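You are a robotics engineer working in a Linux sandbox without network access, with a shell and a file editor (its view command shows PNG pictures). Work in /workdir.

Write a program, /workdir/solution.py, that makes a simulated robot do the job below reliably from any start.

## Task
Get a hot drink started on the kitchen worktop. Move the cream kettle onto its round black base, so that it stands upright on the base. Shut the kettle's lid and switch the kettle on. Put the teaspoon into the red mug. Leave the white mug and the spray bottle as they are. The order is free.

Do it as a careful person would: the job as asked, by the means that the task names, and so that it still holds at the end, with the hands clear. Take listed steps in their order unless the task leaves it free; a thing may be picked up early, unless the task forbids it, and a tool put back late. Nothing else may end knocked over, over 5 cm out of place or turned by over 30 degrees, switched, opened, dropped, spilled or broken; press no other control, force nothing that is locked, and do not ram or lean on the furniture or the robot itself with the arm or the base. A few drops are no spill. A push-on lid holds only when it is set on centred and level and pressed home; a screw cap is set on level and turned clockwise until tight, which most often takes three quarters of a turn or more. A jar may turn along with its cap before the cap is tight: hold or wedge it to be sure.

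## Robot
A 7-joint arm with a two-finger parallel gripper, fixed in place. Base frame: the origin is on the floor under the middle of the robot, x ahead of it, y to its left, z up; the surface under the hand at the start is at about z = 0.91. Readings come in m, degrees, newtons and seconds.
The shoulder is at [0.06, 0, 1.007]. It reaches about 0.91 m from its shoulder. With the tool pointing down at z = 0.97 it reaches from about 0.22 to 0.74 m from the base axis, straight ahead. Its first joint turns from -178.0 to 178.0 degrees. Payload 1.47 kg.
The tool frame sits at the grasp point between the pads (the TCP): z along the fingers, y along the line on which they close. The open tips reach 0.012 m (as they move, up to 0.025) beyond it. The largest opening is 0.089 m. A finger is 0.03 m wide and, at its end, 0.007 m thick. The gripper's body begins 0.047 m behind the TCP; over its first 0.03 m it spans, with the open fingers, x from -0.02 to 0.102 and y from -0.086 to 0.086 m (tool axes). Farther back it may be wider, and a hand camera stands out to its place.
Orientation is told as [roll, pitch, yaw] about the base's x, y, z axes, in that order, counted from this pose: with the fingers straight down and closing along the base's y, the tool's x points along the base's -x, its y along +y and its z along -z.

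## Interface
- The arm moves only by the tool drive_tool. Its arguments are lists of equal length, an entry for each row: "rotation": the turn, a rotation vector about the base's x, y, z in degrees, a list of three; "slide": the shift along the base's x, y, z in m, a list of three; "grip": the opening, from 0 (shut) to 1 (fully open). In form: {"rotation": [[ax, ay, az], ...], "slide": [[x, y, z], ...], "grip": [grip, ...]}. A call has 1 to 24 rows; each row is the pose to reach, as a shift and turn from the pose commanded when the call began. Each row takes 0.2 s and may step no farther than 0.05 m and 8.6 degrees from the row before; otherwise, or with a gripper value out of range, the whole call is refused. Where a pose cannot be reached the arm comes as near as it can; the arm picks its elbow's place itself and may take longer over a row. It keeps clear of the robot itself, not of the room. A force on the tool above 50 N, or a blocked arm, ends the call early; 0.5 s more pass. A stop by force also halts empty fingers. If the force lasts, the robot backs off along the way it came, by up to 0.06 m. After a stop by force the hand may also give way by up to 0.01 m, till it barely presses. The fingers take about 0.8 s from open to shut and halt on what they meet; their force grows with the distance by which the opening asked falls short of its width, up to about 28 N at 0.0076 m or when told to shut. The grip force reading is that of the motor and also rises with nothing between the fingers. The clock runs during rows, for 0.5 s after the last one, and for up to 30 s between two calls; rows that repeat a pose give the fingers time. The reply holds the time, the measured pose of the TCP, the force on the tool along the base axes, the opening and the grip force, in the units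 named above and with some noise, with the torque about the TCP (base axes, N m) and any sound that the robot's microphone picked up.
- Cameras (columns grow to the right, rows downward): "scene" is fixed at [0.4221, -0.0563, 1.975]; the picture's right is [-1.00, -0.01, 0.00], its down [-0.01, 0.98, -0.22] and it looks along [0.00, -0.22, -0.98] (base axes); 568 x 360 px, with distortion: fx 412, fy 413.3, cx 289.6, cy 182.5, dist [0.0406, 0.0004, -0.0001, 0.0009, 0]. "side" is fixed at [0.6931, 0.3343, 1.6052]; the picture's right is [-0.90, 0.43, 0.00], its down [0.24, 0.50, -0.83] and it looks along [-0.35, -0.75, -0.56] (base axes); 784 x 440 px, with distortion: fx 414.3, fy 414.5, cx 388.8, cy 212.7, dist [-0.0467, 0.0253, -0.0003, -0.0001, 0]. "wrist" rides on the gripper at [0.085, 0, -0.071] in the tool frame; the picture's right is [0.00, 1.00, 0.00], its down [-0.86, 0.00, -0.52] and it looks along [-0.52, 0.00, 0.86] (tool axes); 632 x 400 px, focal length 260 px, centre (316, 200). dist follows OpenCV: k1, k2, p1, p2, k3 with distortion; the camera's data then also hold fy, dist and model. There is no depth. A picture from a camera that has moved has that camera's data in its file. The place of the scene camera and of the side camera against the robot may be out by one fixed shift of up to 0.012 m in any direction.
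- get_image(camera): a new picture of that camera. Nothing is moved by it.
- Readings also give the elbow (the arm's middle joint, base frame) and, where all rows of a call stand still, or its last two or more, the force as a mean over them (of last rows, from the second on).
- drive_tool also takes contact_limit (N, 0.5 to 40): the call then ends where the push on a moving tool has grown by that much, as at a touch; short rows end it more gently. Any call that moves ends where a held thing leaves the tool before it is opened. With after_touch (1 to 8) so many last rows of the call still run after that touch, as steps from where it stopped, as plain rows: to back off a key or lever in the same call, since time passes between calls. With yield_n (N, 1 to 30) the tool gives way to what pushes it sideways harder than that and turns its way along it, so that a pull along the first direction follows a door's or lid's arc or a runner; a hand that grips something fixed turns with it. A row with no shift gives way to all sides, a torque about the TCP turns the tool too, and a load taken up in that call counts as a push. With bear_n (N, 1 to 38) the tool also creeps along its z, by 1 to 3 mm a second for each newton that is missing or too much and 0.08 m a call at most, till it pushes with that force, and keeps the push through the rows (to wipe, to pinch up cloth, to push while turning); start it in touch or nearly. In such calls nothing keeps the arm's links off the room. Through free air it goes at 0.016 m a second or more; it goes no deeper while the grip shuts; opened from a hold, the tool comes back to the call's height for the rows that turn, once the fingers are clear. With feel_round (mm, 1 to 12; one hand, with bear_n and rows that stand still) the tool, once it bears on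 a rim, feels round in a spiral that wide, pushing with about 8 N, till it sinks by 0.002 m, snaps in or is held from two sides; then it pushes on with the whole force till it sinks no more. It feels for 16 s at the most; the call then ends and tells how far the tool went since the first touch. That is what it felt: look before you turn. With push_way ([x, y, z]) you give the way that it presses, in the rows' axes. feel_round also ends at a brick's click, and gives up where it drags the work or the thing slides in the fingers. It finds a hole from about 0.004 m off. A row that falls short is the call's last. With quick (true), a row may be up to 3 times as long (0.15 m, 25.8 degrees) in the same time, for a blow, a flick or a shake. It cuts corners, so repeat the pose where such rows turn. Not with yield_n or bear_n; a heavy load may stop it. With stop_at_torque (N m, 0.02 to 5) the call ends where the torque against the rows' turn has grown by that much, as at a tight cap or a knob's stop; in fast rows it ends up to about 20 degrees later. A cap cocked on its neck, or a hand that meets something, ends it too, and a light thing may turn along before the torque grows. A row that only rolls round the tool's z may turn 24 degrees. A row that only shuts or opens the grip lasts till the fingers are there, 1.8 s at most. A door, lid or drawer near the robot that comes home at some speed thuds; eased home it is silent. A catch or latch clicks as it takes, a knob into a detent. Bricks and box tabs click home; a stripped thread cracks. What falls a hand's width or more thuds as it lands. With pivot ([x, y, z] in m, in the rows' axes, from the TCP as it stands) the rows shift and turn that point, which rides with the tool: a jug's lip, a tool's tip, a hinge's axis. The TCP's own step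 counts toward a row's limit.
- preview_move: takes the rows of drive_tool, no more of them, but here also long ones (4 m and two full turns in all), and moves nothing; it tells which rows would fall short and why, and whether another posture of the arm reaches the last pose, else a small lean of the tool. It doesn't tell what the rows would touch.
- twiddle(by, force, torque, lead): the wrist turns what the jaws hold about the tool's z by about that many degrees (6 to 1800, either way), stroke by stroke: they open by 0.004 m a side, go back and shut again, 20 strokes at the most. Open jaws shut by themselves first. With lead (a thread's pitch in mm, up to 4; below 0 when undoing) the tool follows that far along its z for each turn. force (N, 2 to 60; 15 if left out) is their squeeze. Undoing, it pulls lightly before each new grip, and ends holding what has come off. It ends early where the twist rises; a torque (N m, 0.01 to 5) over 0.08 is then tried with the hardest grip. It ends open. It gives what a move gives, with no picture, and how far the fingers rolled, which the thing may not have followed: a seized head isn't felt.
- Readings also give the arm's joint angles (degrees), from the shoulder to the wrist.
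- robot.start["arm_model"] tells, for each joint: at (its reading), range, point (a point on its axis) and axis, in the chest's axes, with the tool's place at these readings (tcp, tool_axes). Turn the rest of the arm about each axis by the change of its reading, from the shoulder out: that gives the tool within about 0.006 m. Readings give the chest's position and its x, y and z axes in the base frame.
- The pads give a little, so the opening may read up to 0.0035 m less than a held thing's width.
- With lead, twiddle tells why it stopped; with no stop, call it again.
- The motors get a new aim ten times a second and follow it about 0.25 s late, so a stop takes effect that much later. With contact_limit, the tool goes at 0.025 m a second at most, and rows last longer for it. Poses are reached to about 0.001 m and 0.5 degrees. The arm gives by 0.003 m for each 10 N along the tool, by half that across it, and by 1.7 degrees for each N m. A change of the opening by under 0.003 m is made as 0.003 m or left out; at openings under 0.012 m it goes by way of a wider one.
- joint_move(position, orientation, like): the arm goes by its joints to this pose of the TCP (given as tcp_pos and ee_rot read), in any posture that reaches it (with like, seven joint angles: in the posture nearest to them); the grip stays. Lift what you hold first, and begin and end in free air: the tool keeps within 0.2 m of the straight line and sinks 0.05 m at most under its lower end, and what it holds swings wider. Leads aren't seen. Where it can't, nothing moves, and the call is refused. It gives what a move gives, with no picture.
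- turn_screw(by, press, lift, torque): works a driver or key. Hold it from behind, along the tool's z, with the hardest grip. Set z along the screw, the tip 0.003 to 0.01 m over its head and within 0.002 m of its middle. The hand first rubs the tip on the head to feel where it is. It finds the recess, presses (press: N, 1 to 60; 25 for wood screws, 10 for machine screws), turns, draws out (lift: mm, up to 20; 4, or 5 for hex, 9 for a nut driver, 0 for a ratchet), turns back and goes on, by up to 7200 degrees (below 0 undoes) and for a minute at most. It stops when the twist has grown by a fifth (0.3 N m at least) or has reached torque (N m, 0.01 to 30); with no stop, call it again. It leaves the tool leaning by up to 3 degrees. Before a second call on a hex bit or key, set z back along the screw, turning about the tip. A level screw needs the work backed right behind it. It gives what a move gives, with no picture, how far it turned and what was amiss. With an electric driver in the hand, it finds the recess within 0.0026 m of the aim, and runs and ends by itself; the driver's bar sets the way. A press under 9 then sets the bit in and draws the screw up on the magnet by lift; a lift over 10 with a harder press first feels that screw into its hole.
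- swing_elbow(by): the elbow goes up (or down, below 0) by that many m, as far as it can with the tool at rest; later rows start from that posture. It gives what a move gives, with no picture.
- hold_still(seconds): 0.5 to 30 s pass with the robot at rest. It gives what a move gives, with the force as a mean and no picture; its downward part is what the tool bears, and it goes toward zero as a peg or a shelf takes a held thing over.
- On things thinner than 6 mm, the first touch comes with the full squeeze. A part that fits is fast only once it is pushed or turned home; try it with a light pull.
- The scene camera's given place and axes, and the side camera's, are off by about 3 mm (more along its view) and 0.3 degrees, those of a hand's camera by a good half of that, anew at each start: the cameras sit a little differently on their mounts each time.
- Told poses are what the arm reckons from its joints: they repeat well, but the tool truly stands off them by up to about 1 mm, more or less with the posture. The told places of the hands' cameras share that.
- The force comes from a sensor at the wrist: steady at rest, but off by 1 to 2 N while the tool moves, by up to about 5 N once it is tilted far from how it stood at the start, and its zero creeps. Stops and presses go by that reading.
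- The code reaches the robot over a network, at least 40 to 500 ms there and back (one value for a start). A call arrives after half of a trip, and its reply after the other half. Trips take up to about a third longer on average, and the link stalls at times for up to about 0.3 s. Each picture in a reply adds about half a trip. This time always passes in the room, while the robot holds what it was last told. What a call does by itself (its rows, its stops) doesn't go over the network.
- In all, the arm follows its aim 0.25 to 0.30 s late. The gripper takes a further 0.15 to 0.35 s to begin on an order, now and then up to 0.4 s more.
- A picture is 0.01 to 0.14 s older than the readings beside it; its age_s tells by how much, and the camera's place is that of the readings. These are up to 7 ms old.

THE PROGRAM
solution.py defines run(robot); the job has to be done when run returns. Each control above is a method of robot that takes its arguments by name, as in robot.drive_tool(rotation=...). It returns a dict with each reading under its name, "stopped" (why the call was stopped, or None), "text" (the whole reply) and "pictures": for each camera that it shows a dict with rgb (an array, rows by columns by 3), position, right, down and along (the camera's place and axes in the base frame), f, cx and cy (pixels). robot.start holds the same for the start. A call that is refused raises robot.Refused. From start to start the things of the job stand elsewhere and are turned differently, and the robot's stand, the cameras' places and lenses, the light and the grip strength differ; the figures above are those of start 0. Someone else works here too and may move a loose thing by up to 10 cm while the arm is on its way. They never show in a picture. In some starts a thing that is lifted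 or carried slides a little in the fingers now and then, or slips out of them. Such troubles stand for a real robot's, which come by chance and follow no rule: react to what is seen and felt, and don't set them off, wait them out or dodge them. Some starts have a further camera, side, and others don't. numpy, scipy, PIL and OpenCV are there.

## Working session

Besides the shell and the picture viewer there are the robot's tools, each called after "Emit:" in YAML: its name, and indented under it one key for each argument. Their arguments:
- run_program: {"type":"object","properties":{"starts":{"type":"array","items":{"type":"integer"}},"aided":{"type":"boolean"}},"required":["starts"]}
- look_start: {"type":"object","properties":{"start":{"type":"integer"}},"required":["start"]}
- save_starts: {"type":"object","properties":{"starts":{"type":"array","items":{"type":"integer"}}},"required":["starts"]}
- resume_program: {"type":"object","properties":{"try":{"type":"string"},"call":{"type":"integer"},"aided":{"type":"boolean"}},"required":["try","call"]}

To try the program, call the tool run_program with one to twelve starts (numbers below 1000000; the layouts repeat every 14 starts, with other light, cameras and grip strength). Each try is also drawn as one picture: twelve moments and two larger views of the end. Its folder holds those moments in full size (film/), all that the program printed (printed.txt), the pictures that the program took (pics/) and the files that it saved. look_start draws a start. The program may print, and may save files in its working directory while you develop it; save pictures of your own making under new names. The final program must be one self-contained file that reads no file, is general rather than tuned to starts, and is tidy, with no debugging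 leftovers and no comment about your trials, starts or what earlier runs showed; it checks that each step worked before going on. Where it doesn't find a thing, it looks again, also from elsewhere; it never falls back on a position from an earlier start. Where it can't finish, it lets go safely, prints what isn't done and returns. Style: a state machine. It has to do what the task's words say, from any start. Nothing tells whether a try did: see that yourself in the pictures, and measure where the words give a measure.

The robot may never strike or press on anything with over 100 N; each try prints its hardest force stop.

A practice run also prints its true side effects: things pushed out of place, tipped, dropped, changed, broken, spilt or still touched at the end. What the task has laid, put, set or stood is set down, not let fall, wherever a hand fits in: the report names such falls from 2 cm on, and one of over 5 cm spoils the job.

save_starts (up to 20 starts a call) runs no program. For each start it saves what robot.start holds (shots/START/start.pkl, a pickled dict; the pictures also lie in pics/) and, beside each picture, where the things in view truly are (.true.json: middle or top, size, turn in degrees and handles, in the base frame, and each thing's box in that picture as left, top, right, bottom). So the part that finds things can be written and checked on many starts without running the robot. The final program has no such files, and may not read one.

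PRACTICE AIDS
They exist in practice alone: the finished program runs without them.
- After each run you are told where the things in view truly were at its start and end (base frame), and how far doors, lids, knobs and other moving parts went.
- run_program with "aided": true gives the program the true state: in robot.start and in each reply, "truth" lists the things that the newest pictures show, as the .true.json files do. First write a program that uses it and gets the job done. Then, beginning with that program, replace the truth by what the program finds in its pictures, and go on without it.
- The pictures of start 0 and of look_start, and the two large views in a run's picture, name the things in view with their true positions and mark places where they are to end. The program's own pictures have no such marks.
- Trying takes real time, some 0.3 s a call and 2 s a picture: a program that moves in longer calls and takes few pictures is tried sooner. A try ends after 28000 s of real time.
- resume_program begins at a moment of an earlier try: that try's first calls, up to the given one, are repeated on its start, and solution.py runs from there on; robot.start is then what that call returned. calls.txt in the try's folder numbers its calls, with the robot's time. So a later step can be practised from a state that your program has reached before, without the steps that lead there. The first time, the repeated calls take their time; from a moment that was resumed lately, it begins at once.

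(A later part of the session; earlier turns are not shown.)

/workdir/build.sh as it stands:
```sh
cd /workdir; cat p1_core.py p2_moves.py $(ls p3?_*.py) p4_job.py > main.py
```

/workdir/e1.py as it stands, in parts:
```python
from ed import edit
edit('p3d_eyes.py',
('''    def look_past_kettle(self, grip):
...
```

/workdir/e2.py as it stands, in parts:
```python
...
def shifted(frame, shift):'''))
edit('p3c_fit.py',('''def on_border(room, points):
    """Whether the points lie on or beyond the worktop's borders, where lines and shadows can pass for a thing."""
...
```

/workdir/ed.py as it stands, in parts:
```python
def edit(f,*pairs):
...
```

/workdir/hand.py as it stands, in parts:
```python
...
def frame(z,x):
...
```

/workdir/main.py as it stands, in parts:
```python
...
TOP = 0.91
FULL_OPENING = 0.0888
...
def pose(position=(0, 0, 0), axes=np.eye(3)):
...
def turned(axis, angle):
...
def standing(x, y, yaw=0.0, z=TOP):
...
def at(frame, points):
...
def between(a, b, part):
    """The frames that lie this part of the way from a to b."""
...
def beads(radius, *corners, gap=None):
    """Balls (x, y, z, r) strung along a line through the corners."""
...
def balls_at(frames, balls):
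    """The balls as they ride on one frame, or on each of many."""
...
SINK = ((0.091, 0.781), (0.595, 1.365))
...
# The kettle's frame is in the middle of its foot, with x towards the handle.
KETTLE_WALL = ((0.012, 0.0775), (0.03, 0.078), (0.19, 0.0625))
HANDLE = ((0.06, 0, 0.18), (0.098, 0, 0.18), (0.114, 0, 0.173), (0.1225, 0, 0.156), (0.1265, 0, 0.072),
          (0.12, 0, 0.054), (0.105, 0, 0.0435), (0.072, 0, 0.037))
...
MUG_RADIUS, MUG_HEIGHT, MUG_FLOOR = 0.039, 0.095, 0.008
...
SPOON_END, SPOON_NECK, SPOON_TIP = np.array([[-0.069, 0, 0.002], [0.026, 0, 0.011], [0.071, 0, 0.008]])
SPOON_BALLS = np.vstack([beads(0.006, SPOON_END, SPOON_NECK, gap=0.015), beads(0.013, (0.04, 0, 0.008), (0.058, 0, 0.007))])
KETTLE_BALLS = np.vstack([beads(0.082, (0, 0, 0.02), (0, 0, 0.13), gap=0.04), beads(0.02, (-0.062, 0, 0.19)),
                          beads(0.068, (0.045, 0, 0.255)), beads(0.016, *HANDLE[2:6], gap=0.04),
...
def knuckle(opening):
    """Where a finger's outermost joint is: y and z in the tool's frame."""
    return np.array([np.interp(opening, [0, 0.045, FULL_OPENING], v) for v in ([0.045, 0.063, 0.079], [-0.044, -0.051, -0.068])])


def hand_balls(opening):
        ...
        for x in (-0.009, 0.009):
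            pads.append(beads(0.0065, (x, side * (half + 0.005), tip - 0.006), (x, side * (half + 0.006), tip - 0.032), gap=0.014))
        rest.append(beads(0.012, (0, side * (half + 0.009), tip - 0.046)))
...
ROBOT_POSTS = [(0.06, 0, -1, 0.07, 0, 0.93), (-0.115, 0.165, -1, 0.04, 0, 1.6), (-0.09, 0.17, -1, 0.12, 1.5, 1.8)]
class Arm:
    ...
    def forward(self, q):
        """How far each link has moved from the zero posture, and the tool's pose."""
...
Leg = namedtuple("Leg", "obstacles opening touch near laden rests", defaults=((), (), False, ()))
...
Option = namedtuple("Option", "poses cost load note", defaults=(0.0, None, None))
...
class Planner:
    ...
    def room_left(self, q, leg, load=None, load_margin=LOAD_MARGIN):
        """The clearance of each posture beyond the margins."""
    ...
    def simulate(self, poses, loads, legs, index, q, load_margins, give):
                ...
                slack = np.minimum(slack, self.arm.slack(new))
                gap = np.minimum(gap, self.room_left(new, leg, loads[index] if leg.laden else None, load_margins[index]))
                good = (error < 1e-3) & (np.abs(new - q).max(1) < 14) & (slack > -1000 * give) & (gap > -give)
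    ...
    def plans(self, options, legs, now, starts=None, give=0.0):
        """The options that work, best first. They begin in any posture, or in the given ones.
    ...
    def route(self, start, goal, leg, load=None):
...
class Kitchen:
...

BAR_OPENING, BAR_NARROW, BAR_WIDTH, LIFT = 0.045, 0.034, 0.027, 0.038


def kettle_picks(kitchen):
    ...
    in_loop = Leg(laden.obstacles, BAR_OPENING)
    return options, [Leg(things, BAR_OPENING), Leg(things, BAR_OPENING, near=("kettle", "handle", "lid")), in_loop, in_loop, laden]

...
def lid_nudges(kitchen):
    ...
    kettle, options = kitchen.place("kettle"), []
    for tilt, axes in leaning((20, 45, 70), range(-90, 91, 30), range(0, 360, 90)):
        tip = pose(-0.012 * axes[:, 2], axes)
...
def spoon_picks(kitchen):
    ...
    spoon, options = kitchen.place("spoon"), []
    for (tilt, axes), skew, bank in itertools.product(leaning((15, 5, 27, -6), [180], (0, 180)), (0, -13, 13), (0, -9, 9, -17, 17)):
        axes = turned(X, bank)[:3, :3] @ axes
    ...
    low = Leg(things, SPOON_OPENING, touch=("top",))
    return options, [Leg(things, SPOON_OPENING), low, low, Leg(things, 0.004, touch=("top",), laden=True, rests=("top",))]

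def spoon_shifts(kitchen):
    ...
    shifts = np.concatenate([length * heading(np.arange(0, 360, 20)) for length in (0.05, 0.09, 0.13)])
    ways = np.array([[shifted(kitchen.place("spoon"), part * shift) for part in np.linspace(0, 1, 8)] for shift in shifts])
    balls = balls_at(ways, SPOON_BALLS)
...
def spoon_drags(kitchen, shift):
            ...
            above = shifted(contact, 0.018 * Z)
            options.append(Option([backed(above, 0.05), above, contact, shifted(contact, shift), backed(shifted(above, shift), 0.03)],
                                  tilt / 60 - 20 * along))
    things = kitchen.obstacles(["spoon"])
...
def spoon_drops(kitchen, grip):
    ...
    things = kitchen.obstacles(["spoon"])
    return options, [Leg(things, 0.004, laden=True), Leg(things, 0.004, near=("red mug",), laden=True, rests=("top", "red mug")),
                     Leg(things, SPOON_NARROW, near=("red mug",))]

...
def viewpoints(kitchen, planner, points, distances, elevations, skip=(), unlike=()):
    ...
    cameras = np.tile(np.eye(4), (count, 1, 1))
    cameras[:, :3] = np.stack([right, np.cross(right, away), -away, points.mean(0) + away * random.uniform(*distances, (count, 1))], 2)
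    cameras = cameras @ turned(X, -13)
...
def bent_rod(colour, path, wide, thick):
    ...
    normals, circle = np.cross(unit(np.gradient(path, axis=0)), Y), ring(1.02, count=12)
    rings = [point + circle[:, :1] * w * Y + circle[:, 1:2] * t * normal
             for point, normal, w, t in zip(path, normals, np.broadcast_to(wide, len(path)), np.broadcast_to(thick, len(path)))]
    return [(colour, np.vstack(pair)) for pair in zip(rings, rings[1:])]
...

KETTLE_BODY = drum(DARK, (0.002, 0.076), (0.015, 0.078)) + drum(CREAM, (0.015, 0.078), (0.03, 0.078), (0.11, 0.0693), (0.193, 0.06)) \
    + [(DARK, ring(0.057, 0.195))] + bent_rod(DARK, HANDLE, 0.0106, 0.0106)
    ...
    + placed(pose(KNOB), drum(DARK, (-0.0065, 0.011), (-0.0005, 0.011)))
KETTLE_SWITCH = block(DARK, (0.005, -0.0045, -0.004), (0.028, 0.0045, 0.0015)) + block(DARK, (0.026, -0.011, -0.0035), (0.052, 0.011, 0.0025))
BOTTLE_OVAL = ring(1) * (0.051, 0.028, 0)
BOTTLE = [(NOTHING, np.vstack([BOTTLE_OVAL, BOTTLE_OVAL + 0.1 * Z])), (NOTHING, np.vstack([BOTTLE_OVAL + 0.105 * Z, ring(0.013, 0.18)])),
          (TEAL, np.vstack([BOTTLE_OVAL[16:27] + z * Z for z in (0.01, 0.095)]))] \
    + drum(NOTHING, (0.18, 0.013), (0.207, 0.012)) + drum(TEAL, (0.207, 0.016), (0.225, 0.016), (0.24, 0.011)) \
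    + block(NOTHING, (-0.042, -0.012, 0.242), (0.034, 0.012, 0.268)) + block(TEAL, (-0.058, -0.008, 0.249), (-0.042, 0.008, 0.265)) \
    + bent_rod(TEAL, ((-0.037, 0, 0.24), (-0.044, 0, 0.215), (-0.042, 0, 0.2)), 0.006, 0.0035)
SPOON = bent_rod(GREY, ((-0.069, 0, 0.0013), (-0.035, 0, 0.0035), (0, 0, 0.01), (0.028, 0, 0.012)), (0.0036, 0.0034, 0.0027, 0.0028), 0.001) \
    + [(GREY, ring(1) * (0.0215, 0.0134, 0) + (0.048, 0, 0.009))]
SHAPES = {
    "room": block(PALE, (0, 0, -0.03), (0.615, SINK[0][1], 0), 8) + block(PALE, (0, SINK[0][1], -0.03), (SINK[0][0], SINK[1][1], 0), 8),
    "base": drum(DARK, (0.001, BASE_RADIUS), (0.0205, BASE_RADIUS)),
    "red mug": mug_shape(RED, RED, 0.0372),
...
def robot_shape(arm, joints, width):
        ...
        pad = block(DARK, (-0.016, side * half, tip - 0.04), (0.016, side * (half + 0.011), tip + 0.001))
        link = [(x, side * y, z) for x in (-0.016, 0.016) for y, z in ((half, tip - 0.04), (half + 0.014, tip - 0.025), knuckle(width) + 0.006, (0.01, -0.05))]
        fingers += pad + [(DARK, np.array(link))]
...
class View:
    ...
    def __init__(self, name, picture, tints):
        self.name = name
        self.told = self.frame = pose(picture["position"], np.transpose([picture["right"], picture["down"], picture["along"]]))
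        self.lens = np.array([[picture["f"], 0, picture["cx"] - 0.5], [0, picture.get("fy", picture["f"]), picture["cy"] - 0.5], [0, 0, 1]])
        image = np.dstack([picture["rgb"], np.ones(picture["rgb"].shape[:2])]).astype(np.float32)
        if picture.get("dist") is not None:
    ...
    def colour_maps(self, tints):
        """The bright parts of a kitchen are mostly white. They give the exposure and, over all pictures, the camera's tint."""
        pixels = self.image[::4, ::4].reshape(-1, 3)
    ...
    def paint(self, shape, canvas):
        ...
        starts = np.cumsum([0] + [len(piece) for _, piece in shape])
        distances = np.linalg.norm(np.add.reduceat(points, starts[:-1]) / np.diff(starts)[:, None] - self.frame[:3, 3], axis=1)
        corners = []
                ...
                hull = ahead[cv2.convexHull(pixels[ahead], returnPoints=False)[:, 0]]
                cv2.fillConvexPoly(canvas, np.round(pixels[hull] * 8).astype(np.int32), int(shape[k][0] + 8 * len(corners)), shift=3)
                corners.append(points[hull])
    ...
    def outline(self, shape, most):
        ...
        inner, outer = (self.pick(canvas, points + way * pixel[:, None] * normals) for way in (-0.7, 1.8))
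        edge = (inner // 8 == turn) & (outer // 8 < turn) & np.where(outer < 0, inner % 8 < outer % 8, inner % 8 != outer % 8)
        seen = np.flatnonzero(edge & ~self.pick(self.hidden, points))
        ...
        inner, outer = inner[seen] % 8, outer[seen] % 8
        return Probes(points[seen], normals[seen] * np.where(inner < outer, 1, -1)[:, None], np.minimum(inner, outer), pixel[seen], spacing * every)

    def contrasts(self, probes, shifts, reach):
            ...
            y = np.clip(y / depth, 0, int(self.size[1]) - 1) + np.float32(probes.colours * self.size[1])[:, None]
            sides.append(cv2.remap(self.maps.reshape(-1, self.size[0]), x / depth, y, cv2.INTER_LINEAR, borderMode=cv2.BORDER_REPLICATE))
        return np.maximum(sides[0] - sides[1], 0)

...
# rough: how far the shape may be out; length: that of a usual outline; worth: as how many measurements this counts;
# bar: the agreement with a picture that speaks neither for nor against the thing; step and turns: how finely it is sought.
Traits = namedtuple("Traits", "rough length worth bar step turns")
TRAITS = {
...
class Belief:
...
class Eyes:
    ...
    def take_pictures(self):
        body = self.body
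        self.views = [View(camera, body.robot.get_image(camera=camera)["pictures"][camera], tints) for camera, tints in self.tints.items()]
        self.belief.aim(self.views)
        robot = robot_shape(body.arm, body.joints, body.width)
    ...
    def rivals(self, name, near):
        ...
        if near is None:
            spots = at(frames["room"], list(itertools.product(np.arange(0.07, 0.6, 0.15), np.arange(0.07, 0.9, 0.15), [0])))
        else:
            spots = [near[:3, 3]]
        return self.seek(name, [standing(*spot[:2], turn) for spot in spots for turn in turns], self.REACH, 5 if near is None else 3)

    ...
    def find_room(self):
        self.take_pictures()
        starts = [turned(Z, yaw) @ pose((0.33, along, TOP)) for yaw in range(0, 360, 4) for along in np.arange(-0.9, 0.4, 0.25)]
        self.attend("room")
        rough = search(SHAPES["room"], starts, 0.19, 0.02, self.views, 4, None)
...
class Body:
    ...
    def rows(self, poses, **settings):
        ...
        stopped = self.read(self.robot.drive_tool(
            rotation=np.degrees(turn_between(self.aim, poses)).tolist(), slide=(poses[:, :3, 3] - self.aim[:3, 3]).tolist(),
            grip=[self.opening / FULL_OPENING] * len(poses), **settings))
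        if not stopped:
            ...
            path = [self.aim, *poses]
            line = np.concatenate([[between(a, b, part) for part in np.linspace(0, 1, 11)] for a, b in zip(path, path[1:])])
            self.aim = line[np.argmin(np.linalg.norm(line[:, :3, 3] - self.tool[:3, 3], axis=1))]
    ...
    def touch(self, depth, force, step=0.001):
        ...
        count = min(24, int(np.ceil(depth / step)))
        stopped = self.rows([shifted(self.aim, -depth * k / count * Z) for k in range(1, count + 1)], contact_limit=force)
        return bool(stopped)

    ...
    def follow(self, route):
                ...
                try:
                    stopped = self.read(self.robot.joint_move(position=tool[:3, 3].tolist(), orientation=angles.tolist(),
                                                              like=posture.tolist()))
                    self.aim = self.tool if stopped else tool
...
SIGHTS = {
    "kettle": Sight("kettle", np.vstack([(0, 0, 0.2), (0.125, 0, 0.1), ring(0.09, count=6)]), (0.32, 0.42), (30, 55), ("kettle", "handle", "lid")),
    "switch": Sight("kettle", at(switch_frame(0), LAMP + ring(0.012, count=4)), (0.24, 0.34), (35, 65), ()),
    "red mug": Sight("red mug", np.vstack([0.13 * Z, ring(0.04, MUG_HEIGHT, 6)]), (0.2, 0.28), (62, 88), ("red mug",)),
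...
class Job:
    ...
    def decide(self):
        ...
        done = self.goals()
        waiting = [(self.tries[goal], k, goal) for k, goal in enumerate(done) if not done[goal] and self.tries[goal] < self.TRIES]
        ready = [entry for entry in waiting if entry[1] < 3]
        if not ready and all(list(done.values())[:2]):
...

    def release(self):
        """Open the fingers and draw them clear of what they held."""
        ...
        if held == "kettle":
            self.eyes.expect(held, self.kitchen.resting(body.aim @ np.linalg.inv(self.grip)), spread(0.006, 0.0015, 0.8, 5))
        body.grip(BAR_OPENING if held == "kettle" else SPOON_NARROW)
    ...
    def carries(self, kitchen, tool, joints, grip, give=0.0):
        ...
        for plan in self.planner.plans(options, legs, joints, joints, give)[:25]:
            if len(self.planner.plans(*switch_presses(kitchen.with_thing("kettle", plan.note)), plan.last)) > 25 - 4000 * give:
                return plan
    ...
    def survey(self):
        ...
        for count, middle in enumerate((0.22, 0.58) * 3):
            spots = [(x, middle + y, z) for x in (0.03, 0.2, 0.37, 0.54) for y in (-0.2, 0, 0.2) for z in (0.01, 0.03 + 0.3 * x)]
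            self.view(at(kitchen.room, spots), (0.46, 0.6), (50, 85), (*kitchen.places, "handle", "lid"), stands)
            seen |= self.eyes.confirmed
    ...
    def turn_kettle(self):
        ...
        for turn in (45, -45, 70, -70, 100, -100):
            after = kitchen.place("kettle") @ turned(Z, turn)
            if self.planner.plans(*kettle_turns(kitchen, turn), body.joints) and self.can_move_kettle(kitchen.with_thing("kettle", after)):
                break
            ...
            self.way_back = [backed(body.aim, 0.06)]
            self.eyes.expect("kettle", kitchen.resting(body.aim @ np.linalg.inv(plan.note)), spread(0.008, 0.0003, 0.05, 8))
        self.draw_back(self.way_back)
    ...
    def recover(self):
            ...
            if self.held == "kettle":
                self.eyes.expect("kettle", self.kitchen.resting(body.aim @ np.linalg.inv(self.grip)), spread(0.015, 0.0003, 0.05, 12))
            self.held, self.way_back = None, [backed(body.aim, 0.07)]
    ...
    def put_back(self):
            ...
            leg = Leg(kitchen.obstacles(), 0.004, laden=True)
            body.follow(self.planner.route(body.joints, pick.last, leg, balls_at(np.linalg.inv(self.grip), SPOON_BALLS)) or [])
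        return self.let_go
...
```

```bash
cd /workdir && python3 - <<'E'
from ed import edit
edit('p1_core.py',
("KETTLE_WALL = ((0.012, 0.0775), (0.03, 0.078), (0.19, 0.0625))\n",""),
("SPOON_NECK, gap=0.015), beads(0.013,","SPOON_NECK, gap=0.015),\n                         beads(0.013,"),
("""    return np.array([np.interp(opening, [0, 0.045, FULL_OPENING], v) for v in ([0.045, 0.063, 0.079], [-0.044, -0.051, -0.068])])""",
 """    ys, zs = [0.045, 0.063, 0.079], [-0.044, -0.051, -0.068]
    return np.array([np.interp(opening, [0, 0.045, FULL_OPENING], values) for values in (ys, zs)])"""),
("""            pads.append(beads(0.0065, (x, side * (half + 0.005), tip - 0.006), (x, side * (half + 0.006), tip - 0.032), gap=0.014))""",
 """            ends = (x, side * (half + 0.005), tip - 0.006), (x, side * (half + 0.006), tip - 0.032)
            pads.append(beads(0.0065, *ends, gap=0.014))"""),
("""                gap = np.minimum(gap, self.room_left(new, leg, loads[index] if leg.laden else None, load_margins[index]))""",
 """                load = loads[index] if leg.laden else None
                gap = np.minimum(gap, self.room_left(new, leg, load, load_margins[index]))"""),
)
edit('p2_moves.py',
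("""    return options, [Leg(things, BAR_OPENING), Leg(things, BAR_OPENING, near=("kettle", "handle", "lid")), in_loop, in_loop, laden]""",
 """    return options, [Leg(things, BAR_OPENING), Leg(things, BAR_OPENING, near=KETTLE_PARTS), in_loop, in_loop, laden]"""),
("""Leg(things, BAR_OPENING, near=("kettle", "handle", "lid"))] \\""","""Leg(things, BAR_OPENING, near=KETTLE_PARTS)] \\"""),
("BAR_OPENING, BAR_NARROW, BAR_WIDTH, LIFT = 0.045, 0.034, 0.027, 0.038\n","BAR_OPENING, BAR_NARROW, BAR_WIDTH, LIFT = 0.045, 0.034, 0.027, 0.038\nKETTLE_PARTS = (\"kettle\", \"handle\", \"lid\")\n"),
("""    for (tilt, axes), skew, bank in itertools.product(leaning((15, 5, 27, -6), [180], (0, 180)), (0, -13, 13), (0, -9, 9, -17, 17)):""",
 """    leans = leaning((15, 5, 27, -6), [180], (0, 180))
    for (tilt, axes), skew, bank in itertools.product(leans, (0, -13, 13), (0, -9, 9, -17, 17)):"""),
("""    return options, [Leg(things, SPOON_OPENING), low, low, Leg(things, 0.004, touch=("top",), laden=True, rests=("top",))]""",
 """    lifting = Leg(things, 0.004, touch=("top",), laden=True, rests=("top",))
    return options, [Leg(things, SPOON_OPENING), low, low, lifting]"""),
("""    ways = np.array([[shifted(kitchen.place("spoon"), part * shift) for part in np.linspace(0, 1, 8)] for shift in shifts])""",
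 """    spoon = kitchen.place("spoon")
    ways = np.array([[shifted(spoon, part * shift) for part in np.linspace(0, 1, 8)] for shift in shifts])"""),
("""            options.append(Option([backed(above, 0.05), above, contact, shifted(contact, shift), backed(shifted(above, shift), 0.03)],
                                  tilt / 60 - 20 * along))""",
 """            poses = [backed(above, 0.05), above, contact, shifted(contact, shift), backed(shifted(above, shift), 0.03)]
            options.append(Option(poses, tilt / 60 - 20 * along))"""),
("""    return options, [Leg(things, 0.004, laden=True), Leg(things, 0.004, near=("red mug",), laden=True, rests=("top", "red mug")),
                     Leg(things, SPOON_NARROW, near=("red mug",))]""",
 """    lowering = Leg(things, 0.004, near=("red mug",), laden=True, rests=("top", "red mug"))
    return options, [Leg(things, 0.004, laden=True), lowering, Leg(things, SPOON_NARROW, near=("red mug",))]"""),
("""    cameras[:, :3] = np.stack([right, np.cross(right, away), -away, points.mean(0) + away * random.uniform(*distances, (count, 1))], 2)""",
 """    places = points.mean(0) + away * random.uniform(*distances, (count, 1))
    cameras[:, :3] = np.stack([right, np.cross(right, away), -away, places], 2)"""),
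("    for tilt, axes in leaning((20, 45, 70), range(-90, 91, 30)","    for _, axes in leaning((20, 45, 70), range(-90, 91, 30)"),
)
edit('p3a_shapes.py',
("""    rings = [point + circle[:, :1] * w * Y + circle[:, 1:2] * t * normal
             for point, normal, w, t in zip(path, normals, np.broadcast_to(wide, len(path)), np.broadcast_to(thick, len(path)))]""",
 """    wide, thick = np.broadcast_to(wide, len(path)), np.broadcast_to(thick, len(path))
    rings = [point + circle[:, :1] * w * Y + circle[:, 1:2] * t * normal
             for point, normal, w, t in zip(path, normals, wide, thick)]"""),
("""(MUG_HEIGHT, mouth + 0.001)) + [(GREY, ring(mouth, MUG_HEIGHT + 0.0005))] \\
        + bent_rod""","""(MUG_HEIGHT, mouth + 0.001)) \\
        + [(GREY, ring(mouth, MUG_HEIGHT + 0.0005))] + bent_rod"""),
("(0.015, 0.078)) + drum(CREAM,","(0.015, 0.078)) \\\n    + drum(CREAM,"),
("(0.028, 0.0045, 0.0015)) + block(DARK,","(0.028, 0.0045, 0.0015)) \\\n    + block(DARK,"),
("BOTTLE_OVAL + 0.1 * Z])), (NOTHING,","BOTTLE_OVAL + 0.1 * Z])),\n          (NOTHING,"),
("(0.034, 0.012, 0.268)) + block(TEAL,","(0.034, 0.012, 0.268)) \\\n    + block(TEAL,"),
("(0.028, 0, 0.012)), (0.0036,","(0.028, 0, 0.012)),\n                 (0.0036,"),
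("(0.615, SINK[0][1], 0), 8) + block(PALE,","(0.615, SINK[0][1], 0), 8)\n    + block(PALE,"),
("""        link = [(x, side * y, z) for x in (-0.016, 0.016) for y, z in ((half, tip - 0.04), (half + 0.014, tip - 0.025), knuckle(width) + 0.006, (0.01, -0.05))]""",
 """        corners = (half, tip - 0.04), (half + 0.014, tip - 0.025), knuckle(width) + 0.006, (0.01, -0.05)
        link = [(x, side * y, z) for x in (-0.016, 0.016) for y, z in corners]"""),
("""    return placed(arm.forward(joints[None])[1][0], fingers) + placed(pose((*ROBOT_POSTS[1][:2], 0)), drum(DARK, (0.9, 0.03), (1.45, 0.03))) \\""",
 """    mast = placed(pose((*ROBOT_POSTS[1][:2], 0)), drum(DARK, (0.9, 0.03), (1.45, 0.03)))
    return placed(arm.forward(joints[None])[1][0], fingers) + mast \\"""),
)
edit('p3b_view.py',
("""        self.told = self.frame = pose(picture["position"], np.transpose([picture["right"], picture["down"], picture["along"]]))""",
 """        axes = np.transpose([picture["right"], picture["down"], picture["along"]])
        self.told = self.frame = pose(picture["position"], axes)"""),
("""picture["cx"] - 0.5], [0, picture.get("fy", picture["f"]), picture["cy"] - 0.5], [0, 0, 1]])""",
 """picture["cx"] - 0.5],
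                              [0, picture.get("fy", picture["f"]), picture["cy"] - 0.5], [0, 0, 1]])"""),
("The bright parts of a kitchen are mostly white. They give the exposure and, over all pictures, the camera's tint.","A kitchen's bright parts are mostly white. They give the exposure and, over all pictures, the tint."),
("""        distances = np.linalg.norm(np.add.reduceat(points, starts[:-1]) / np.diff(starts)[:, None] - self.frame[:3, 3], axis=1)""",
 """        middles = np.add.reduceat(points, starts[:-1]) / np.diff(starts)[:, None]
        distances = np.linalg.norm(middles - self.frame[:3, 3], axis=1)"""),
("""                cv2.fillConvexPoly(canvas, np.round(pixels[hull] * 8).astype(np.int32), int(shape[k][0] + 8 * len(corners)), shift=3)""",
 """                label = int(shape[k][0] + 8 * len(corners))
                cv2.fillConvexPoly(canvas, np.round(pixels[hull] * 8).astype(np.int32), label, shift=3)"""),
("""        edge = (inner // 8 == turn) & (outer // 8 < turn) & np.where(outer < 0, inner % 8 < outer % 8, inner % 8 != outer % 8)""",
 """        differs = np.where(outer < 0, inner % 8 < outer % 8, inner % 8 != outer % 8)
        edge = (inner // 8 == turn) & (outer // 8 < turn) & differs"""),
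("""        return Probes(points[seen], normals[seen] * np.where(inner < outer, 1, -1)[:, None], np.minimum(inner, outer), pixel[seen], spacing * every)""",
 """        normals = normals[seen] * np.where(inner < outer, 1, -1)[:, None]
        return Probes(points[seen], normals, np.minimum(inner, outer), pixel[seen], spacing * every)"""),
("x / depth, y, cv2.INTER_LINEAR, borderMode=cv2.BORDER_REPLICATE))","x / depth, y, cv2.INTER_LINEAR,\n                                   borderMode=cv2.BORDER_REPLICATE))"),
)
edit('p3c_fit.py',
("""# bar: the agreement with a picture that speaks neither for nor against the thing; step and turns: how finely it is sought.""",
 """# bar: the agreement with a picture that speaks neither for nor against the thing;
# step and turns: how finely it is sought."""))
edit('p3d_eyes.py',
("""["pictures"][camera], tints) for camera, tints in""","""["pictures"][camera], tints)
                      for camera, tints in"""),
("""            spots = at(frames["room"], list(itertools.product(np.arange(0.07, 0.6, 0.15), np.arange(0.07, 0.9, 0.15), [0])))""",
 """            grid = itertools.product(np.arange(0.07, 0.6, 0.15), np.arange(0.07, 0.9, 0.15), [0])
            spots = at(frames["room"], list(grid))"""),
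("""        return self.seek(name, [standing(*spot[:2], turn) for spot in spots for turn in turns], self.REACH, 5 if near is None else 3)""",
 """        starts = [standing(*spot[:2], turn) for spot in spots for turn in turns]
        return self.seek(name, starts, self.REACH, 5 if near is None else 3)"""),
("pose((0.33, along, TOP)) for yaw in","pose((0.33, along, TOP))\n                  for yaw in"),
)
edit('p4_job.py',
(""".tolist(), slide=(poses[:, :3, 3] - self.aim[:3, 3]).tolist(),""",""".tolist(),
            slide=(poses[:, :3, 3] - self.aim[:3, 3]).tolist(),"""),
("""            line = np.concatenate([[between(a, b, part) for part in np.linspace(0, 1, 11)] for a, b in zip(path, path[1:])])""",
 """            line = np.array([between(a, b, part) for a, b in zip(path, path[1:]) for part in np.linspace(0, 1, 11)])"""),
("""        stopped = self.rows([shifted(self.aim, -depth * k / count * Z) for k in range(1, count + 1)], contact_limit=force)
        return bool(stopped)""",
 """        poses = [shifted(self.aim, -depth * k / count * Z) for k in range(1, count + 1)]
        return bool(self.rows(poses, contact_limit=force))"""),
("""                    stopped = self.read(self.robot.joint_move(position=tool[:3, 3].tolist(), orientation=angles.tolist(),
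                                                              like=posture.tolist()))""",
 """                    stopped = self.read(self.robot.joint_move(
                        position=tool[:3, 3].tolist(), orientation=angles.tolist(), like=posture.tolist()))"""),
("""ring(0.09, count=6)]), (0.32, 0.42), (30, 55), ("kettle", "handle", "lid")),""","""ring(0.09, count=6)]),
                    (0.32, 0.42), (30, 55), KETTLE_PARTS),"""),
("""for k, goal in enumerate(done) if not done[goal]""","""for k, goal in enumerate(done)
                   if not done[goal]"""),
("""            self.eyes.expect(held, self.kitchen.resting(body.aim @ np.linalg.inv(self.grip)), spread(0.006, 0.0015, 0.8, 5))""",
 """            self.leave_kettle(self.grip, spread(0.006, 0.0015, 0.8, 5))"""),
("""    def release(self):""","""    def leave_kettle(self, grip, doubt):
        \"\"\"Expect the kettle to stand under the hand that held it with this grip.\"\"\"
        self.eyes.expect("kettle", self.kitchen.resting(self.body.aim @ np.linalg.inv(grip)), doubt)

    def release(self):"""),
("""            if len(self.planner.plans(*switch_presses(kitchen.with_thing("kettle", plan.note)), plan.last)) > 25 - 4000 * give:""",
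 """            presses = self.planner.plans(*switch_presses(kitchen.with_thing("kettle", plan.note)), plan.last)
            if len(presses) > 25 - 4000 * give:"""),
("""            spots = [(x, middle + y, z) for x in (0.03, 0.2, 0.37, 0.54) for y in (-0.2, 0, 0.2) for z in (0.01, 0.03 + 0.3 * x)]""",
 """            spots = [(x, middle + y, z) for x in (0.03, 0.2, 0.37, 0.54) for y in (-0.2, 0, 0.2)
                     for z in (0.01, 0.03 + 0.3 * x)]"""),
("""            after = kitchen.place("kettle") @ turned(Z, turn)
            if self.planner.plans(*kettle_turns(kitchen, turn), body.joints) and self.can_move_kettle(kitchen.with_thing("kettle", after)):""",
 """            after = kitchen.with_thing("kettle", kitchen.place("kettle") @ turned(Z, turn))
            if self.planner.plans(*kettle_turns(kitchen, turn), body.joints) and self.can_move_kettle(after):"""),
("""            self.eyes.expect("kettle", kitchen.resting(body.aim @ np.linalg.inv(plan.note)), spread(0.008, 0.0003, 0.05, 8))""",
 """            self.leave_kettle(plan.note, spread(0.008, 0.0003, 0.05, 8))"""),
("""                self.eyes.expect("kettle", self.kitchen.resting(body.aim @ np.linalg.inv(self.grip)), spread(0.015, 0.0003, 0.05, 12))""",
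 """                self.leave_kettle(self.grip, spread(0.015, 0.0003, 0.05, 12))"""),
("""            body.follow(self.planner.route(body.joints, pick.last, leg, balls_at(np.linalg.inv(self.grip), SPOON_BALLS)) or [])""",
 """            load = balls_at(np.linalg.inv(self.grip), SPOON_BALLS)
            body.follow(self.planner.route(body.joints, pick.last, leg, load) or [])"""),
)
E
sh build.sh; awk 'length>120 {print FILENAME":"FNR": "$0}' main.py; OMP_NUM_THREADS=1 python3 -c "import main; print('ok')"; cp main.py solution.py; grep -n "#" main.py | head -60
```

```text
ok
25:# ---------------------------------------------------------------- geometry
120:# ---------------------------------------------------------------- shapes
122:# The room's frame is at the worktop's front right corner: x to the wall, y to the sink.
132:# Where tall things may stand that have not been found, and what does not block a view.
136:# The kettle's frame is in the middle of its foot, with x towards the handle.
150:# The teaspoon's frame is on the worktop under its middle, with x towards the bowl.
201:# ---------------------------------------------------------------- the arm
203:# Balls round each link, from the shoulder, with all joints at zero.
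213:# The robot's own column, and its mast with the head: x, y, inner and outer radius, foot and top.
294:# ---------------------------------------------------------------- obstacles and planning
348:# One stretch of a move. touch: what the pads may touch; near: what the hand may come close to;
349:# laden: whether the option's load rides along; rests: what that load may touch.
351:# One way of doing a move: a pose for the end of each leg, a cost, the load's balls in the tool's frame.
390:                # A load that begins close to something only has to get no closer.
463:# ---------------------------------------------------------------- the kitchen and the moves in it
639:        # Fingers that lean sideways need more height, which the handle has nearer the bowl.
731:# ---------------------------------------------------------------- how the things look
733:# A shape is a list of convex pieces: (colour, points). Where two colours meet, the first one named here tells the edge.
823:# ---------------------------------------------------------------- pictures
825:# Points on a shape's edges, with the way out of the edge's first colour, the size of a pixel there, and their spacing.
968:# ---------------------------------------------------------------- fitting shapes to pictures
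970:# rough: how far the shape may be out; length: that of a usual outline; worth: as how many measurements this counts;
971:# bar: the agreement with a picture that speaks neither for nor against the thing;
972:# step and turns: how finely it is sought.
985:# sight: how many whole outlines the views show between them; support: how much they speak for the fit.
1045:                # Neighbouring probes err together, so a whole outline counts as only so many measurements.
1071:            # The lines and shadows at the worktop's borders can pass for a thing.
1083:# ---------------------------------------------------------------- looking
1263:# ---------------------------------------------------------------- driving the robot
1375:# ---------------------------------------------------------------- the job
1377:# What a close look at a thing takes in: points in the thing's frame, and the camera's distances and elevations.
1387:# How a thing was taken: by which plan, the fingers' opening, the weight without it, and the troubles up to then.
1416:    # ------------------------------------------------------------ what is to be done
1442:    # ------------------------------------------------------------ shared parts of the states
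1560:    # ------------------------------------------------------------ states: getting to know the kitchen
1583:    # ------------------------------------------------------------ states: the lid
1607:    # ------------------------------------------------------------ states: the kettle
1645:            # A kettle that sags pushes the fingers apart. Its foot has to clear the base's rim all the same.
1696:    # ------------------------------------------------------------ states: the teaspoon
1765:    # ------------------------------------------------------------ states: the switch
1781:    # ------------------------------------------------------------ states: after a trouble, and the end
```

Emit:
run_program:
  starts: [112,113,114,115,116,117,118]

```text
start 112: the program ran to its end; ended at 242 s after 147 calls; force stops 0; side effects: none; picture: runs/034_start112/film.png
truly, at the start (base frame, m): kettle middle [0.495, -0.493, 1.008], turned 148.0 degrees; kettle base top [0.298, -0.63, 0.927], turned -66.0 degrees; kettle lid middle [0.476, -0.482, 1.166], turned to 81.9 degrees (shut 0.0, open 82.0); kettle switch middle [0.526, -0.398, 0.932], turned to -0.0 degrees (shut 0.0, open 14.0); teaspoon middle [0.376, -0.107, 0.917], turned -165.0 degrees; mug middle [0.596, -0.154, 0.957], turned -46.0 degrees; tea bag middle [0.284, -0.241, 0.915]
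truly, at the end (base frame, m): kettle middle [0.274, -0.613, 1.024], turned 145.0 degrees; kettle lid middle [0.296, -0.63, 1.125], turned to -0.0 degrees (shut 0.0, open 82.0); kettle switch middle [0.309, -0.521, 0.939], turned to 14.0 degrees (shut 0.0, open 14.0); teaspoon middle [0.604, -0.135, 0.981], turned -166.0 degrees; mug middle [0.596, -0.154, 0.957], turned -46.0 degrees; kettle base middle [0.298, -0.63, 0.921], turned -66.0 degrees; tea bag middle [0.284, -0.241, 0.915]; mug middle [0.424, -0.254, 0.957], turned -95.0 degrees; top drawer middle [0.317, -0.428, 0.787], slid to 0.0 (shut 0.0, open 0.475); second socket switch middle [0.575, -0.667, 1.167], turned to 7.0 degrees (shut -7.0, open 7.0); socket switch middle [0.596, -0.646, 1.167], turned to -7.0 degrees (shut -7.0, open 7.0); spray bottle middle [0.679, -0.396, 1.045], turned -135.0 degrees; spray bottle trigger middle [0.705, -0.37, 1.135], turned to -0.0 degrees (shut 0.0, open 20.0)
truly, parts that move: kettle lid turns from 0 (shut) to 82 (open) degrees: 81.9 at the start, -0 to 81.9 on the way, -0 at the end; kettle switch turns from 0 (shut) to 14 (open) degrees: -0 at the start, -0 to 14 on the way, 14 at the end; spray bottle trigger turns from 0 (shut) to 20 (open) degrees: -0 at the start, -0 to -0 on the way, -0 at the end; socket switch turns from -7 (shut) to 7 (open) degrees: -7 at the start, -7 to -7 on the way, -7 at the end; second socket switch turns from -7 (shut) to 7 (open) degrees: 7 at the start, 7 to 7 on the way, 7 at the end; top drawer slides from 0 (shut) to 475 (open) mm: 0 at the start, 0 to 0 on the way, 0 at the end; second drawer slides from 0 (shut) to 475 (open) mm: 0 at the start, 0 to 0 on the way, 0 at the end; microwave door turns from 0 (shut) to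 100 (open) degrees: 0 at the start, 0 to 0 on the way, 0 at the end
find room
survey
decide
tip lid
press lid
decide
lift kettle
carry kettle
set kettle down
inspect kettle
decide
take spoon
put spoon
inspect mug
decide
press switch
inspect switch
decide
finish

start 113: the program ran to its end; ended at 318 s after 194 calls; force stops 0; side effects: none; picture: runs/034_start113/film.png
truly, at the start (base frame, m): kettle middle [0.631, -0.515, 1.008], turned -128.0 degrees; kettle base top [0.279, -0.492, 0.927], turned -59.0 degrees; kettle lid middle [0.618, -0.532, 1.166], turned to 81.9 degrees (shut 0.0, open 82.0); kettle switch middle [0.54, -0.474, 0.932], turned to -0.0 degrees (shut 0.0, open 14.0); teaspoon middle [0.561, 0.031, 0.917], turned 59.0 degrees; mug middle [0.667, -0.225, 0.957], turned 174.0 degrees
truly, at the end (base frame, m): kettle middle [0.261, -0.519, 1.024], turned -128.0 degrees; kettle lid middle [0.278, -0.498, 1.125], turned to -0.0 degrees (shut 0.0, open 82.0); kettle switch middle [0.171, -0.479, 0.939], turned to 14.0 degrees (shut 0.0, open 14.0); teaspoon middle [0.686, -0.249, 0.981], turned 91.0 degrees; mug middle [0.667, -0.225, 0.957], turned 174.0 degrees; kettle base middle [0.279, -0.492, 0.921], turned -59.0 degrees; microwave door middle [-0.082, -0.73, 0.993], turned to 0.0 degrees (shut 0.0, open 100.0); tea bag middle [0.354, -0.17, 0.915]; top drawer middle [0.388, -0.357, 0.787], slid to 0.0 (shut 0.0, open 0.475)
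truly, parts that move: kettle lid turns from 0 (shut) to 82 (open) degrees: 81.9 at the start, -0 to 81.9 on the way, -0 at the end; kettle switch turns from 0 (shut) to 14 (open) degrees: -0 at the start, -0 to 14 on the way, 14 at the end; spray bottle trigger turns from 0 (shut) to 20 (open) degrees: -0 at the start, -0 to -0 on the way, -0 at the end; socket switch turns from -7 (shut) to 7 (open) degrees: -7 at the start, -7 to -7 on the way, -7 at the end; second socket switch turns from -7 (shut) to 7 (open) degrees: 7 at the start, 7 to 7 on the way, 7 at the end; top drawer slides from 0 (shut) to 475 (open) mm: 0 at the start, 0 to 0 on the way, 0 at the end; microwave door turns from 0 (shut) to 100 (open) degrees: 0 at the start, 0 to 0 on the way, 0 at the end; tap spout turns from 0 (shut) to 60 (open) degrees: 0 at the start, 0 to 0 on the way, 0 at the end
find room
survey
decide
tip lid
press lid
decide
lift kettle
carry kettle
set kettle down
inspect kettle
decide
take spoon
  trouble: a move was stopped in row 8: the held thing left the tool
recover
  the spoon slipped out
survey
decide
take spoon
put spoon
inspect mug
decide
press switch
inspect switch
decide
finish

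start 114: the program ran to its end; ended at 320 s after 199 calls; force stops 0; side effects: none; picture: runs/034_start114/film.png
truly, at the start (base frame, m): kettle middle [0.598, -0.056, 1.008], turned 5.0 degrees; kettle base top [0.643, -0.263, 0.927], turned -169.0 degrees; kettle lid middle [0.62, -0.054, 1.166], turned to 81.9 degrees (shut 0.0, open 82.0); kettle switch middle [0.631, -0.15, 0.932], turned to -0.0 degrees (shut 0.0, open 14.0); teaspoon middle [0.41, 0.289, 0.917], turned 179.0 degrees; mug middle [0.657, 0.275, 0.957], turned -110.0 degrees; tea bag middle [0.371, 0.08, 0.915]; mug middle [0.48, 0.17, 0.957], turned -50.0 degrees
truly, at the end (base frame, m): kettle middle [0.639, -0.234, 1.024], turned 97.0 degrees; kettle lid middle [0.642, -0.262, 1.125], turned to -0.0 degrees (shut 0.0, open 82.0); kettle switch middle [0.731, -0.199, 0.939], turned to 14.0 degrees (shut 0.0, open 14.0); teaspoon middle [0.685, 0.297, 0.982], turned -166.0 degrees; mug middle [0.657, 0.275, 0.957], turned -110.0 degrees; second socket switch middle [0.879, -0.015, 1.167], turned to 7.0 degrees (shut -7.0, open 7.0); socket switch middle [0.879, 0.015, 1.167], turned to -7.0 degrees (shut -7.0, open 7.0); kettle base middle [0.643, -0.263, 0.921], turned -169.0 degrees; spray bottle middle [0.76, 0.25, 1.045], turned -90.0 degrees; mug middle [0.48, 0.17, 0.957], turned -50.0 degrees; top drawer middle [0.527, -0.029, 0.787], slid to 0.0 (shut 0.0, open 0.475); tea bag middle [0.371, 0.08, 0.915]
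truly, parts that move: kettle lid turns from 0 (shut) to 82 (open) degrees: 81.9 at the start, -0 to 81.9 on the way, -0 at the end; kettle switch turns from 0 (shut) to 14 (open) degrees: -0 at the start, -0 to 14 on the way, 14 at the end; spray bottle trigger turns from 0 (shut) to 20 (open) degrees: -0 at the start, -0 to -0 on the way, -0 at the end; socket switch turns from -7 (shut) to 7 (open) degrees: -7 at the start, -7 to -7 on the way, -7 at the end; second socket switch turns from -7 (shut) to 7 (open) degrees: 7 at the start, 7 to 7 on the way, 7 at the end; top drawer slides from 0 (shut) to 475 (open) mm: 0 at the start, 0 to 0 on the way, 0 at the end; second drawer slides from 0 (shut) to 475 (open) mm: 0 at the start, 0 to 0 on the way, 0 at the end; microwave door turns from 0 (shut) to 100 (open) degrees: 0 at the start, 0 to 0 on the way, 0 at the end
find room
survey
decide
tip lid
press lid
decide
lift kettle
carry kettle
set kettle down
inspect kettle
decide
take spoon
  trouble: the fingers missed the spoon
recover
survey
decide
take spoon
put spoon
inspect mug
decide
press switch
inspect switch
decide
finish

start 115: the program ran to its end; ended at 276 s after 167 calls; force stops 0; side effects: none; picture: runs/034_start115/film.png
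truly, at the start (base frame, m): kettle middle [0.566, -0.491, 1.008], turned -141.0 degrees; kettle base top [0.208, -0.574, 0.927], turned -15.0 degrees; kettle lid middle [0.549, -0.505, 1.166], turned to 81.9 degrees (shut 0.0, open 82.0); kettle switch middle [0.487, -0.431, 0.932], turned to -0.0 degrees (shut 0.0, open 14.0); teaspoon middle [0.598, -0.143, 0.917], turned -5.0 degrees; mug middle [0.531, 0.024, 0.957], turned 138.0 degrees; tea bag middle [0.319, -0.205, 0.915]
truly, at the end (base frame, m): kettle middle [0.177, -0.578, 1.024], turned -176.0 degrees; kettle lid middle [0.205, -0.576, 1.125], turned to -0.0 degrees (shut 0.0, open 82.0); kettle switch middle [0.147, -0.484, 0.939], turned to 14.0 degrees (shut 0.0, open 14.0); teaspoon middle [0.55, -0.009, 0.981], turned 106.0 degrees; mug middle [0.531, 0.024, 0.957], turned 138.0 degrees; kettle base middle [0.208, -0.574, 0.921], turned -15.0 degrees; tea bag middle [0.319, -0.205, 0.915]; top drawer middle [0.352, -0.392, 0.787], slid to 0.0 (shut 0.0, open 0.475); mug middle [0.46, -0.219, 0.957], turned -95.0 degrees
truly, parts that move: kettle lid turns from 0 (shut) to 82 (open) degrees: 81.9 at the start, -0 to 81.9 on the way, -0 at the end; kettle switch turns from 0 (shut) to 14 (open) degrees: -0 at the start, -0 to 14 on the way, 14 at the end; spray bottle trigger turns from 0 (shut) to 20 (open) degrees: -0 at the start, -0 to -0 on the way, -0 at the end; socket switch turns from -7 (shut) to 7 (open) degrees: -7 at the start, -7 to -7 on the way, -7 at the end; second socket switch turns from -7 (shut) to 7 (open) degrees: 7 at the start, 7 to 7 on the way, 7 at the end; top drawer slides from 0 (shut) to 475 (open) mm: 0 at the start, 0 to 0 on the way, 0 at the end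; microwave door turns from 0 (shut) to 100 (open) degrees: 0 at the start, 0 to 0 on the way, 0 at the end; second drawer slides from 0 (shut) to 475 (open) mm: 0 at the start, 0 to 0 on the way, 0 at the end
find room
survey
decide
tip lid
press lid
decide
lift kettle
carry kettle
set kettle down
inspect kettle
decide
take spoon
put spoon
inspect mug
decide
press switch
inspect switch
decide
finish

start 116: the program ran to its end; ended at 236 s after 160 calls; force stops 0; side effects: none; picture: runs/034_start116/film.png
truly, at the start (base frame, m): kettle middle [0.647, -0.044, 1.008], turned 101.0 degrees; kettle base top [0.391, -0.188, 0.927], turned 123.0 degrees; kettle lid middle [0.643, -0.023, 1.166], turned to 81.9 degrees (shut 0.0, open 82.0); kettle switch middle [0.738, -0.003, 0.932], turned to -0.0 degrees (shut 0.0, open 14.0); teaspoon middle [0.311, 0.226, 0.917], turned 87.0 degrees; mug middle [0.402, 0.368, 0.957], turned -3.0 degrees; tea bag middle [0.371, 0.08, 0.915]; mug middle [0.48, 0.17, 0.957], turned -50.0 degrees
truly, at the end (base frame, m): kettle middle [0.361, -0.182, 1.024], turned 170.0 degrees; kettle lid middle [0.389, -0.187, 1.125], turned to -0.0 degrees (shut 0.0, open 82.0); kettle switch middle [0.355, -0.083, 0.939], turned to 14.0 degrees (shut 0.0, open 14.0); teaspoon middle [0.405, 0.368, 0.98], turned -179.0 degrees; mug middle [0.402, 0.368, 0.957], turned -3.0 degrees; tea bag middle [0.371, 0.08, 0.915]; mug middle [0.48, 0.17, 0.957], turned -50.0 degrees; kettle base middle [0.391, -0.188, 0.921], turned 123.0 degrees
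truly, parts that move: kettle lid turns from 0 (shut) to 82 (open) degrees: 81.9 at the start, -0 to 81.9 on the way, -0 at the end; kettle switch turns from 0 (shut) to 14 (open) degrees: -0 at the start, -0 to 14 on the way, 14 at the end; spray bottle trigger turns from 0 (shut) to 20 (open) degrees: -0 at the start, -0 to -0 on the way, -0 at the end; socket switch turns from -7 (shut) to 7 (open) degrees: -7 at the start, -7 to -7 on the way, -7 at the end; second socket switch turns from -7 (shut) to 7 (open) degrees: 7 at the start, 7 to 7 on the way, 7 at the end; top drawer slides from 0 (shut) to 475 (open) mm: 0 at the start, 0 to 0 on the way, 0 at the end; microwave door turns from 0 (shut) to 100 (open) degrees: 0 at the start, 0 to 0 on the way, 0 at the end
find room
survey
decide
tip lid
press lid
decide
lift kettle
carry kettle
set kettle down
inspect kettle
decide
take spoon
put spoon
inspect mug
decide
press switch
inspect switch
decide
finish

start 117: the program ran to its end; ended at 251 s after 153 calls; force stops 0; side effects: none; picture: runs/034_start117/film.png
truly, at the start (base frame, m): kettle middle [0.508, -0.482, 1.008], turned -135.0 degrees; kettle base top [0.334, -0.665, 0.927], turned -5.0 degrees; kettle lid middle [0.493, -0.498, 1.166], turned to 81.9 degrees (shut 0.0, open 82.0); kettle switch middle [0.423, -0.431, 0.932], turned to -0.0 degrees (shut 0.0, open 14.0); teaspoon middle [0.489, -0.061, 0.917], turned -92.0 degrees; mug middle [0.383, -0.177, 0.957], turned 46.0 degrees; tea bag middle [0.319, -0.276, 0.915]
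truly, at the end (base frame, m): kettle middle [0.311, -0.688, 1.024], turned -137.0 degrees; kettle lid middle [0.332, -0.67, 1.125], turned to -0.0 degrees (shut 0.0, open 82.0); kettle switch middle [0.229, -0.635, 0.939], turned to 14.0 degrees (shut 0.0, open 14.0); teaspoon middle [0.388, -0.172, 0.982], turned -135.0 degrees; mug middle [0.383, -0.177, 0.957], turned 46.0 degrees; kettle base middle [0.334, -0.665, 0.921], turned -5.0 degrees; top drawer middle [0.352, -0.463, 0.787], slid to 0.0 (shut 0.0, open 0.475); tea bag middle [0.319, -0.276, 0.915]; microwave door middle [-0.117, -0.836, 0.993], turned to 0.0 degrees (shut 0.0, open 100.0); mug middle [0.46, -0.29, 0.957], turned -95.0 degrees
truly, parts that move: kettle lid turns from 0 (shut) to 82 (open) degrees: 81.9 at the start, -0 to 81.9 on the way, -0 at the end; kettle switch turns from 0 (shut) to 14 (open) degrees: -0 at the start, -0 to 14 on the way, 14 at the end; spray bottle trigger turns from 0 (shut) to 20 (open) degrees: -0 at the start, -0 to -0 on the way, -0 at the end; second socket switch turns from -7 (shut) to 7 (open) degrees: 7 at the start, 7 to 7 on the way, 7 at the end; socket switch turns from -7 (shut) to 7 (open) degrees: -7 at the start, -7 to -7 on the way, -7 at the end; top drawer slides from 0 (shut) to 475 (open) mm: 0 at the start, 0 to 0 on the way, 0 at the end; second drawer slides from 0 (shut) to 475 (open) mm: 0 at the start, 0 to 0 on the way, 0 at the end; microwave door turns from 0 (shut) to 100 (open) degrees: 0 at the start, 0 to 0 on the way, 0 at the end
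find room
survey
decide
tip lid
press lid
decide
lift kettle
carry kettle
set kettle down
inspect kettle
decide
take spoon
put spoon
inspect mug
decide
press switch
inspect switch
decide
finish

start 118: the program ran to its end; ended at 255 s after 161 calls; force stops 0; side effects: none; picture: runs/034_start118/film.png
truly, at the start (base frame, m): kettle middle [0.707, -0.037, 1.008], turned 177.0 degrees; kettle base top [0.383, -0.115, 0.927], turned 156.0 degrees; kettle lid middle [0.685, -0.037, 1.166], turned to 81.9 degrees (shut 0.0, open 82.0); kettle switch middle [0.688, 0.061, 0.932], turned to -0.0 degrees (shut 0.0, open 14.0); teaspoon middle [0.373, 0.146, 0.917], turned 100.0 degrees; mug middle [0.517, 0.274, 0.957], turned 120.0 degrees; mug middle [0.48, 0.12, 0.957], turned -50.0 degrees; tea bag middle [0.371, 0.03, 0.915]
truly, at the end (base frame, m): kettle middle [0.356, -0.112, 1.024], turned 179.0 degrees; kettle lid middle [0.384, -0.113, 1.125], turned to -0.0 degrees (shut 0.0, open 82.0); kettle switch middle [0.333, -0.016, 0.939], turned to 14.0 degrees (shut 0.0, open 14.0); teaspoon middle [0.542, 0.253, 0.979], turned -173.0 degrees; mug middle [0.517, 0.274, 0.957], turned 120.0 degrees; tea bag middle [0.371, 0.03, 0.915]; mug middle [0.48, 0.12, 0.957], turned -50.0 degrees; kettle base middle [0.383, -0.115, 0.921], turned 156.0 degrees; top drawer middle [0.527, -0.079, 0.787], slid to 0.0 (shut 0.0, open 0.475)
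truly, parts that move: kettle lid turns from 0 (shut) to 82 (open) degrees: 81.9 at the start, -0 to 81.9 on the way, -0 at the end; kettle switch turns from 0 (shut) to 14 (open) degrees: -0 at the start, -0 to 14 on the way, 14 at the end; socket switch turns from -7 (shut) to 7 (open) degrees: -7 at the start, -7 to -7 on the way, -7 at the end; second socket switch turns from -7 (shut) to 7 (open) degrees: 7 at the start, 7 to 7 on the way, 7 at the end; spray bottle trigger turns from 0 (shut) to 20 (open) degrees: -0 at the start, -0 to -0 on the way, -0 at the end; top drawer slides from 0 (shut) to 475 (open) mm: 0 at the start, 0 to 0 on the way, 0 at the end; second drawer slides from 0 (shut) to 475 (open) mm: 0 at the start, 0 to 0 on the way, 0 at the end
find room
survey
decide
tip lid
press lid
decide
lift kettle
carry kettle
set kettle down
inspect kettle
decide
take spoon
put spoon
inspect mug
decide
press switch
inspect switch
decide
finish
```

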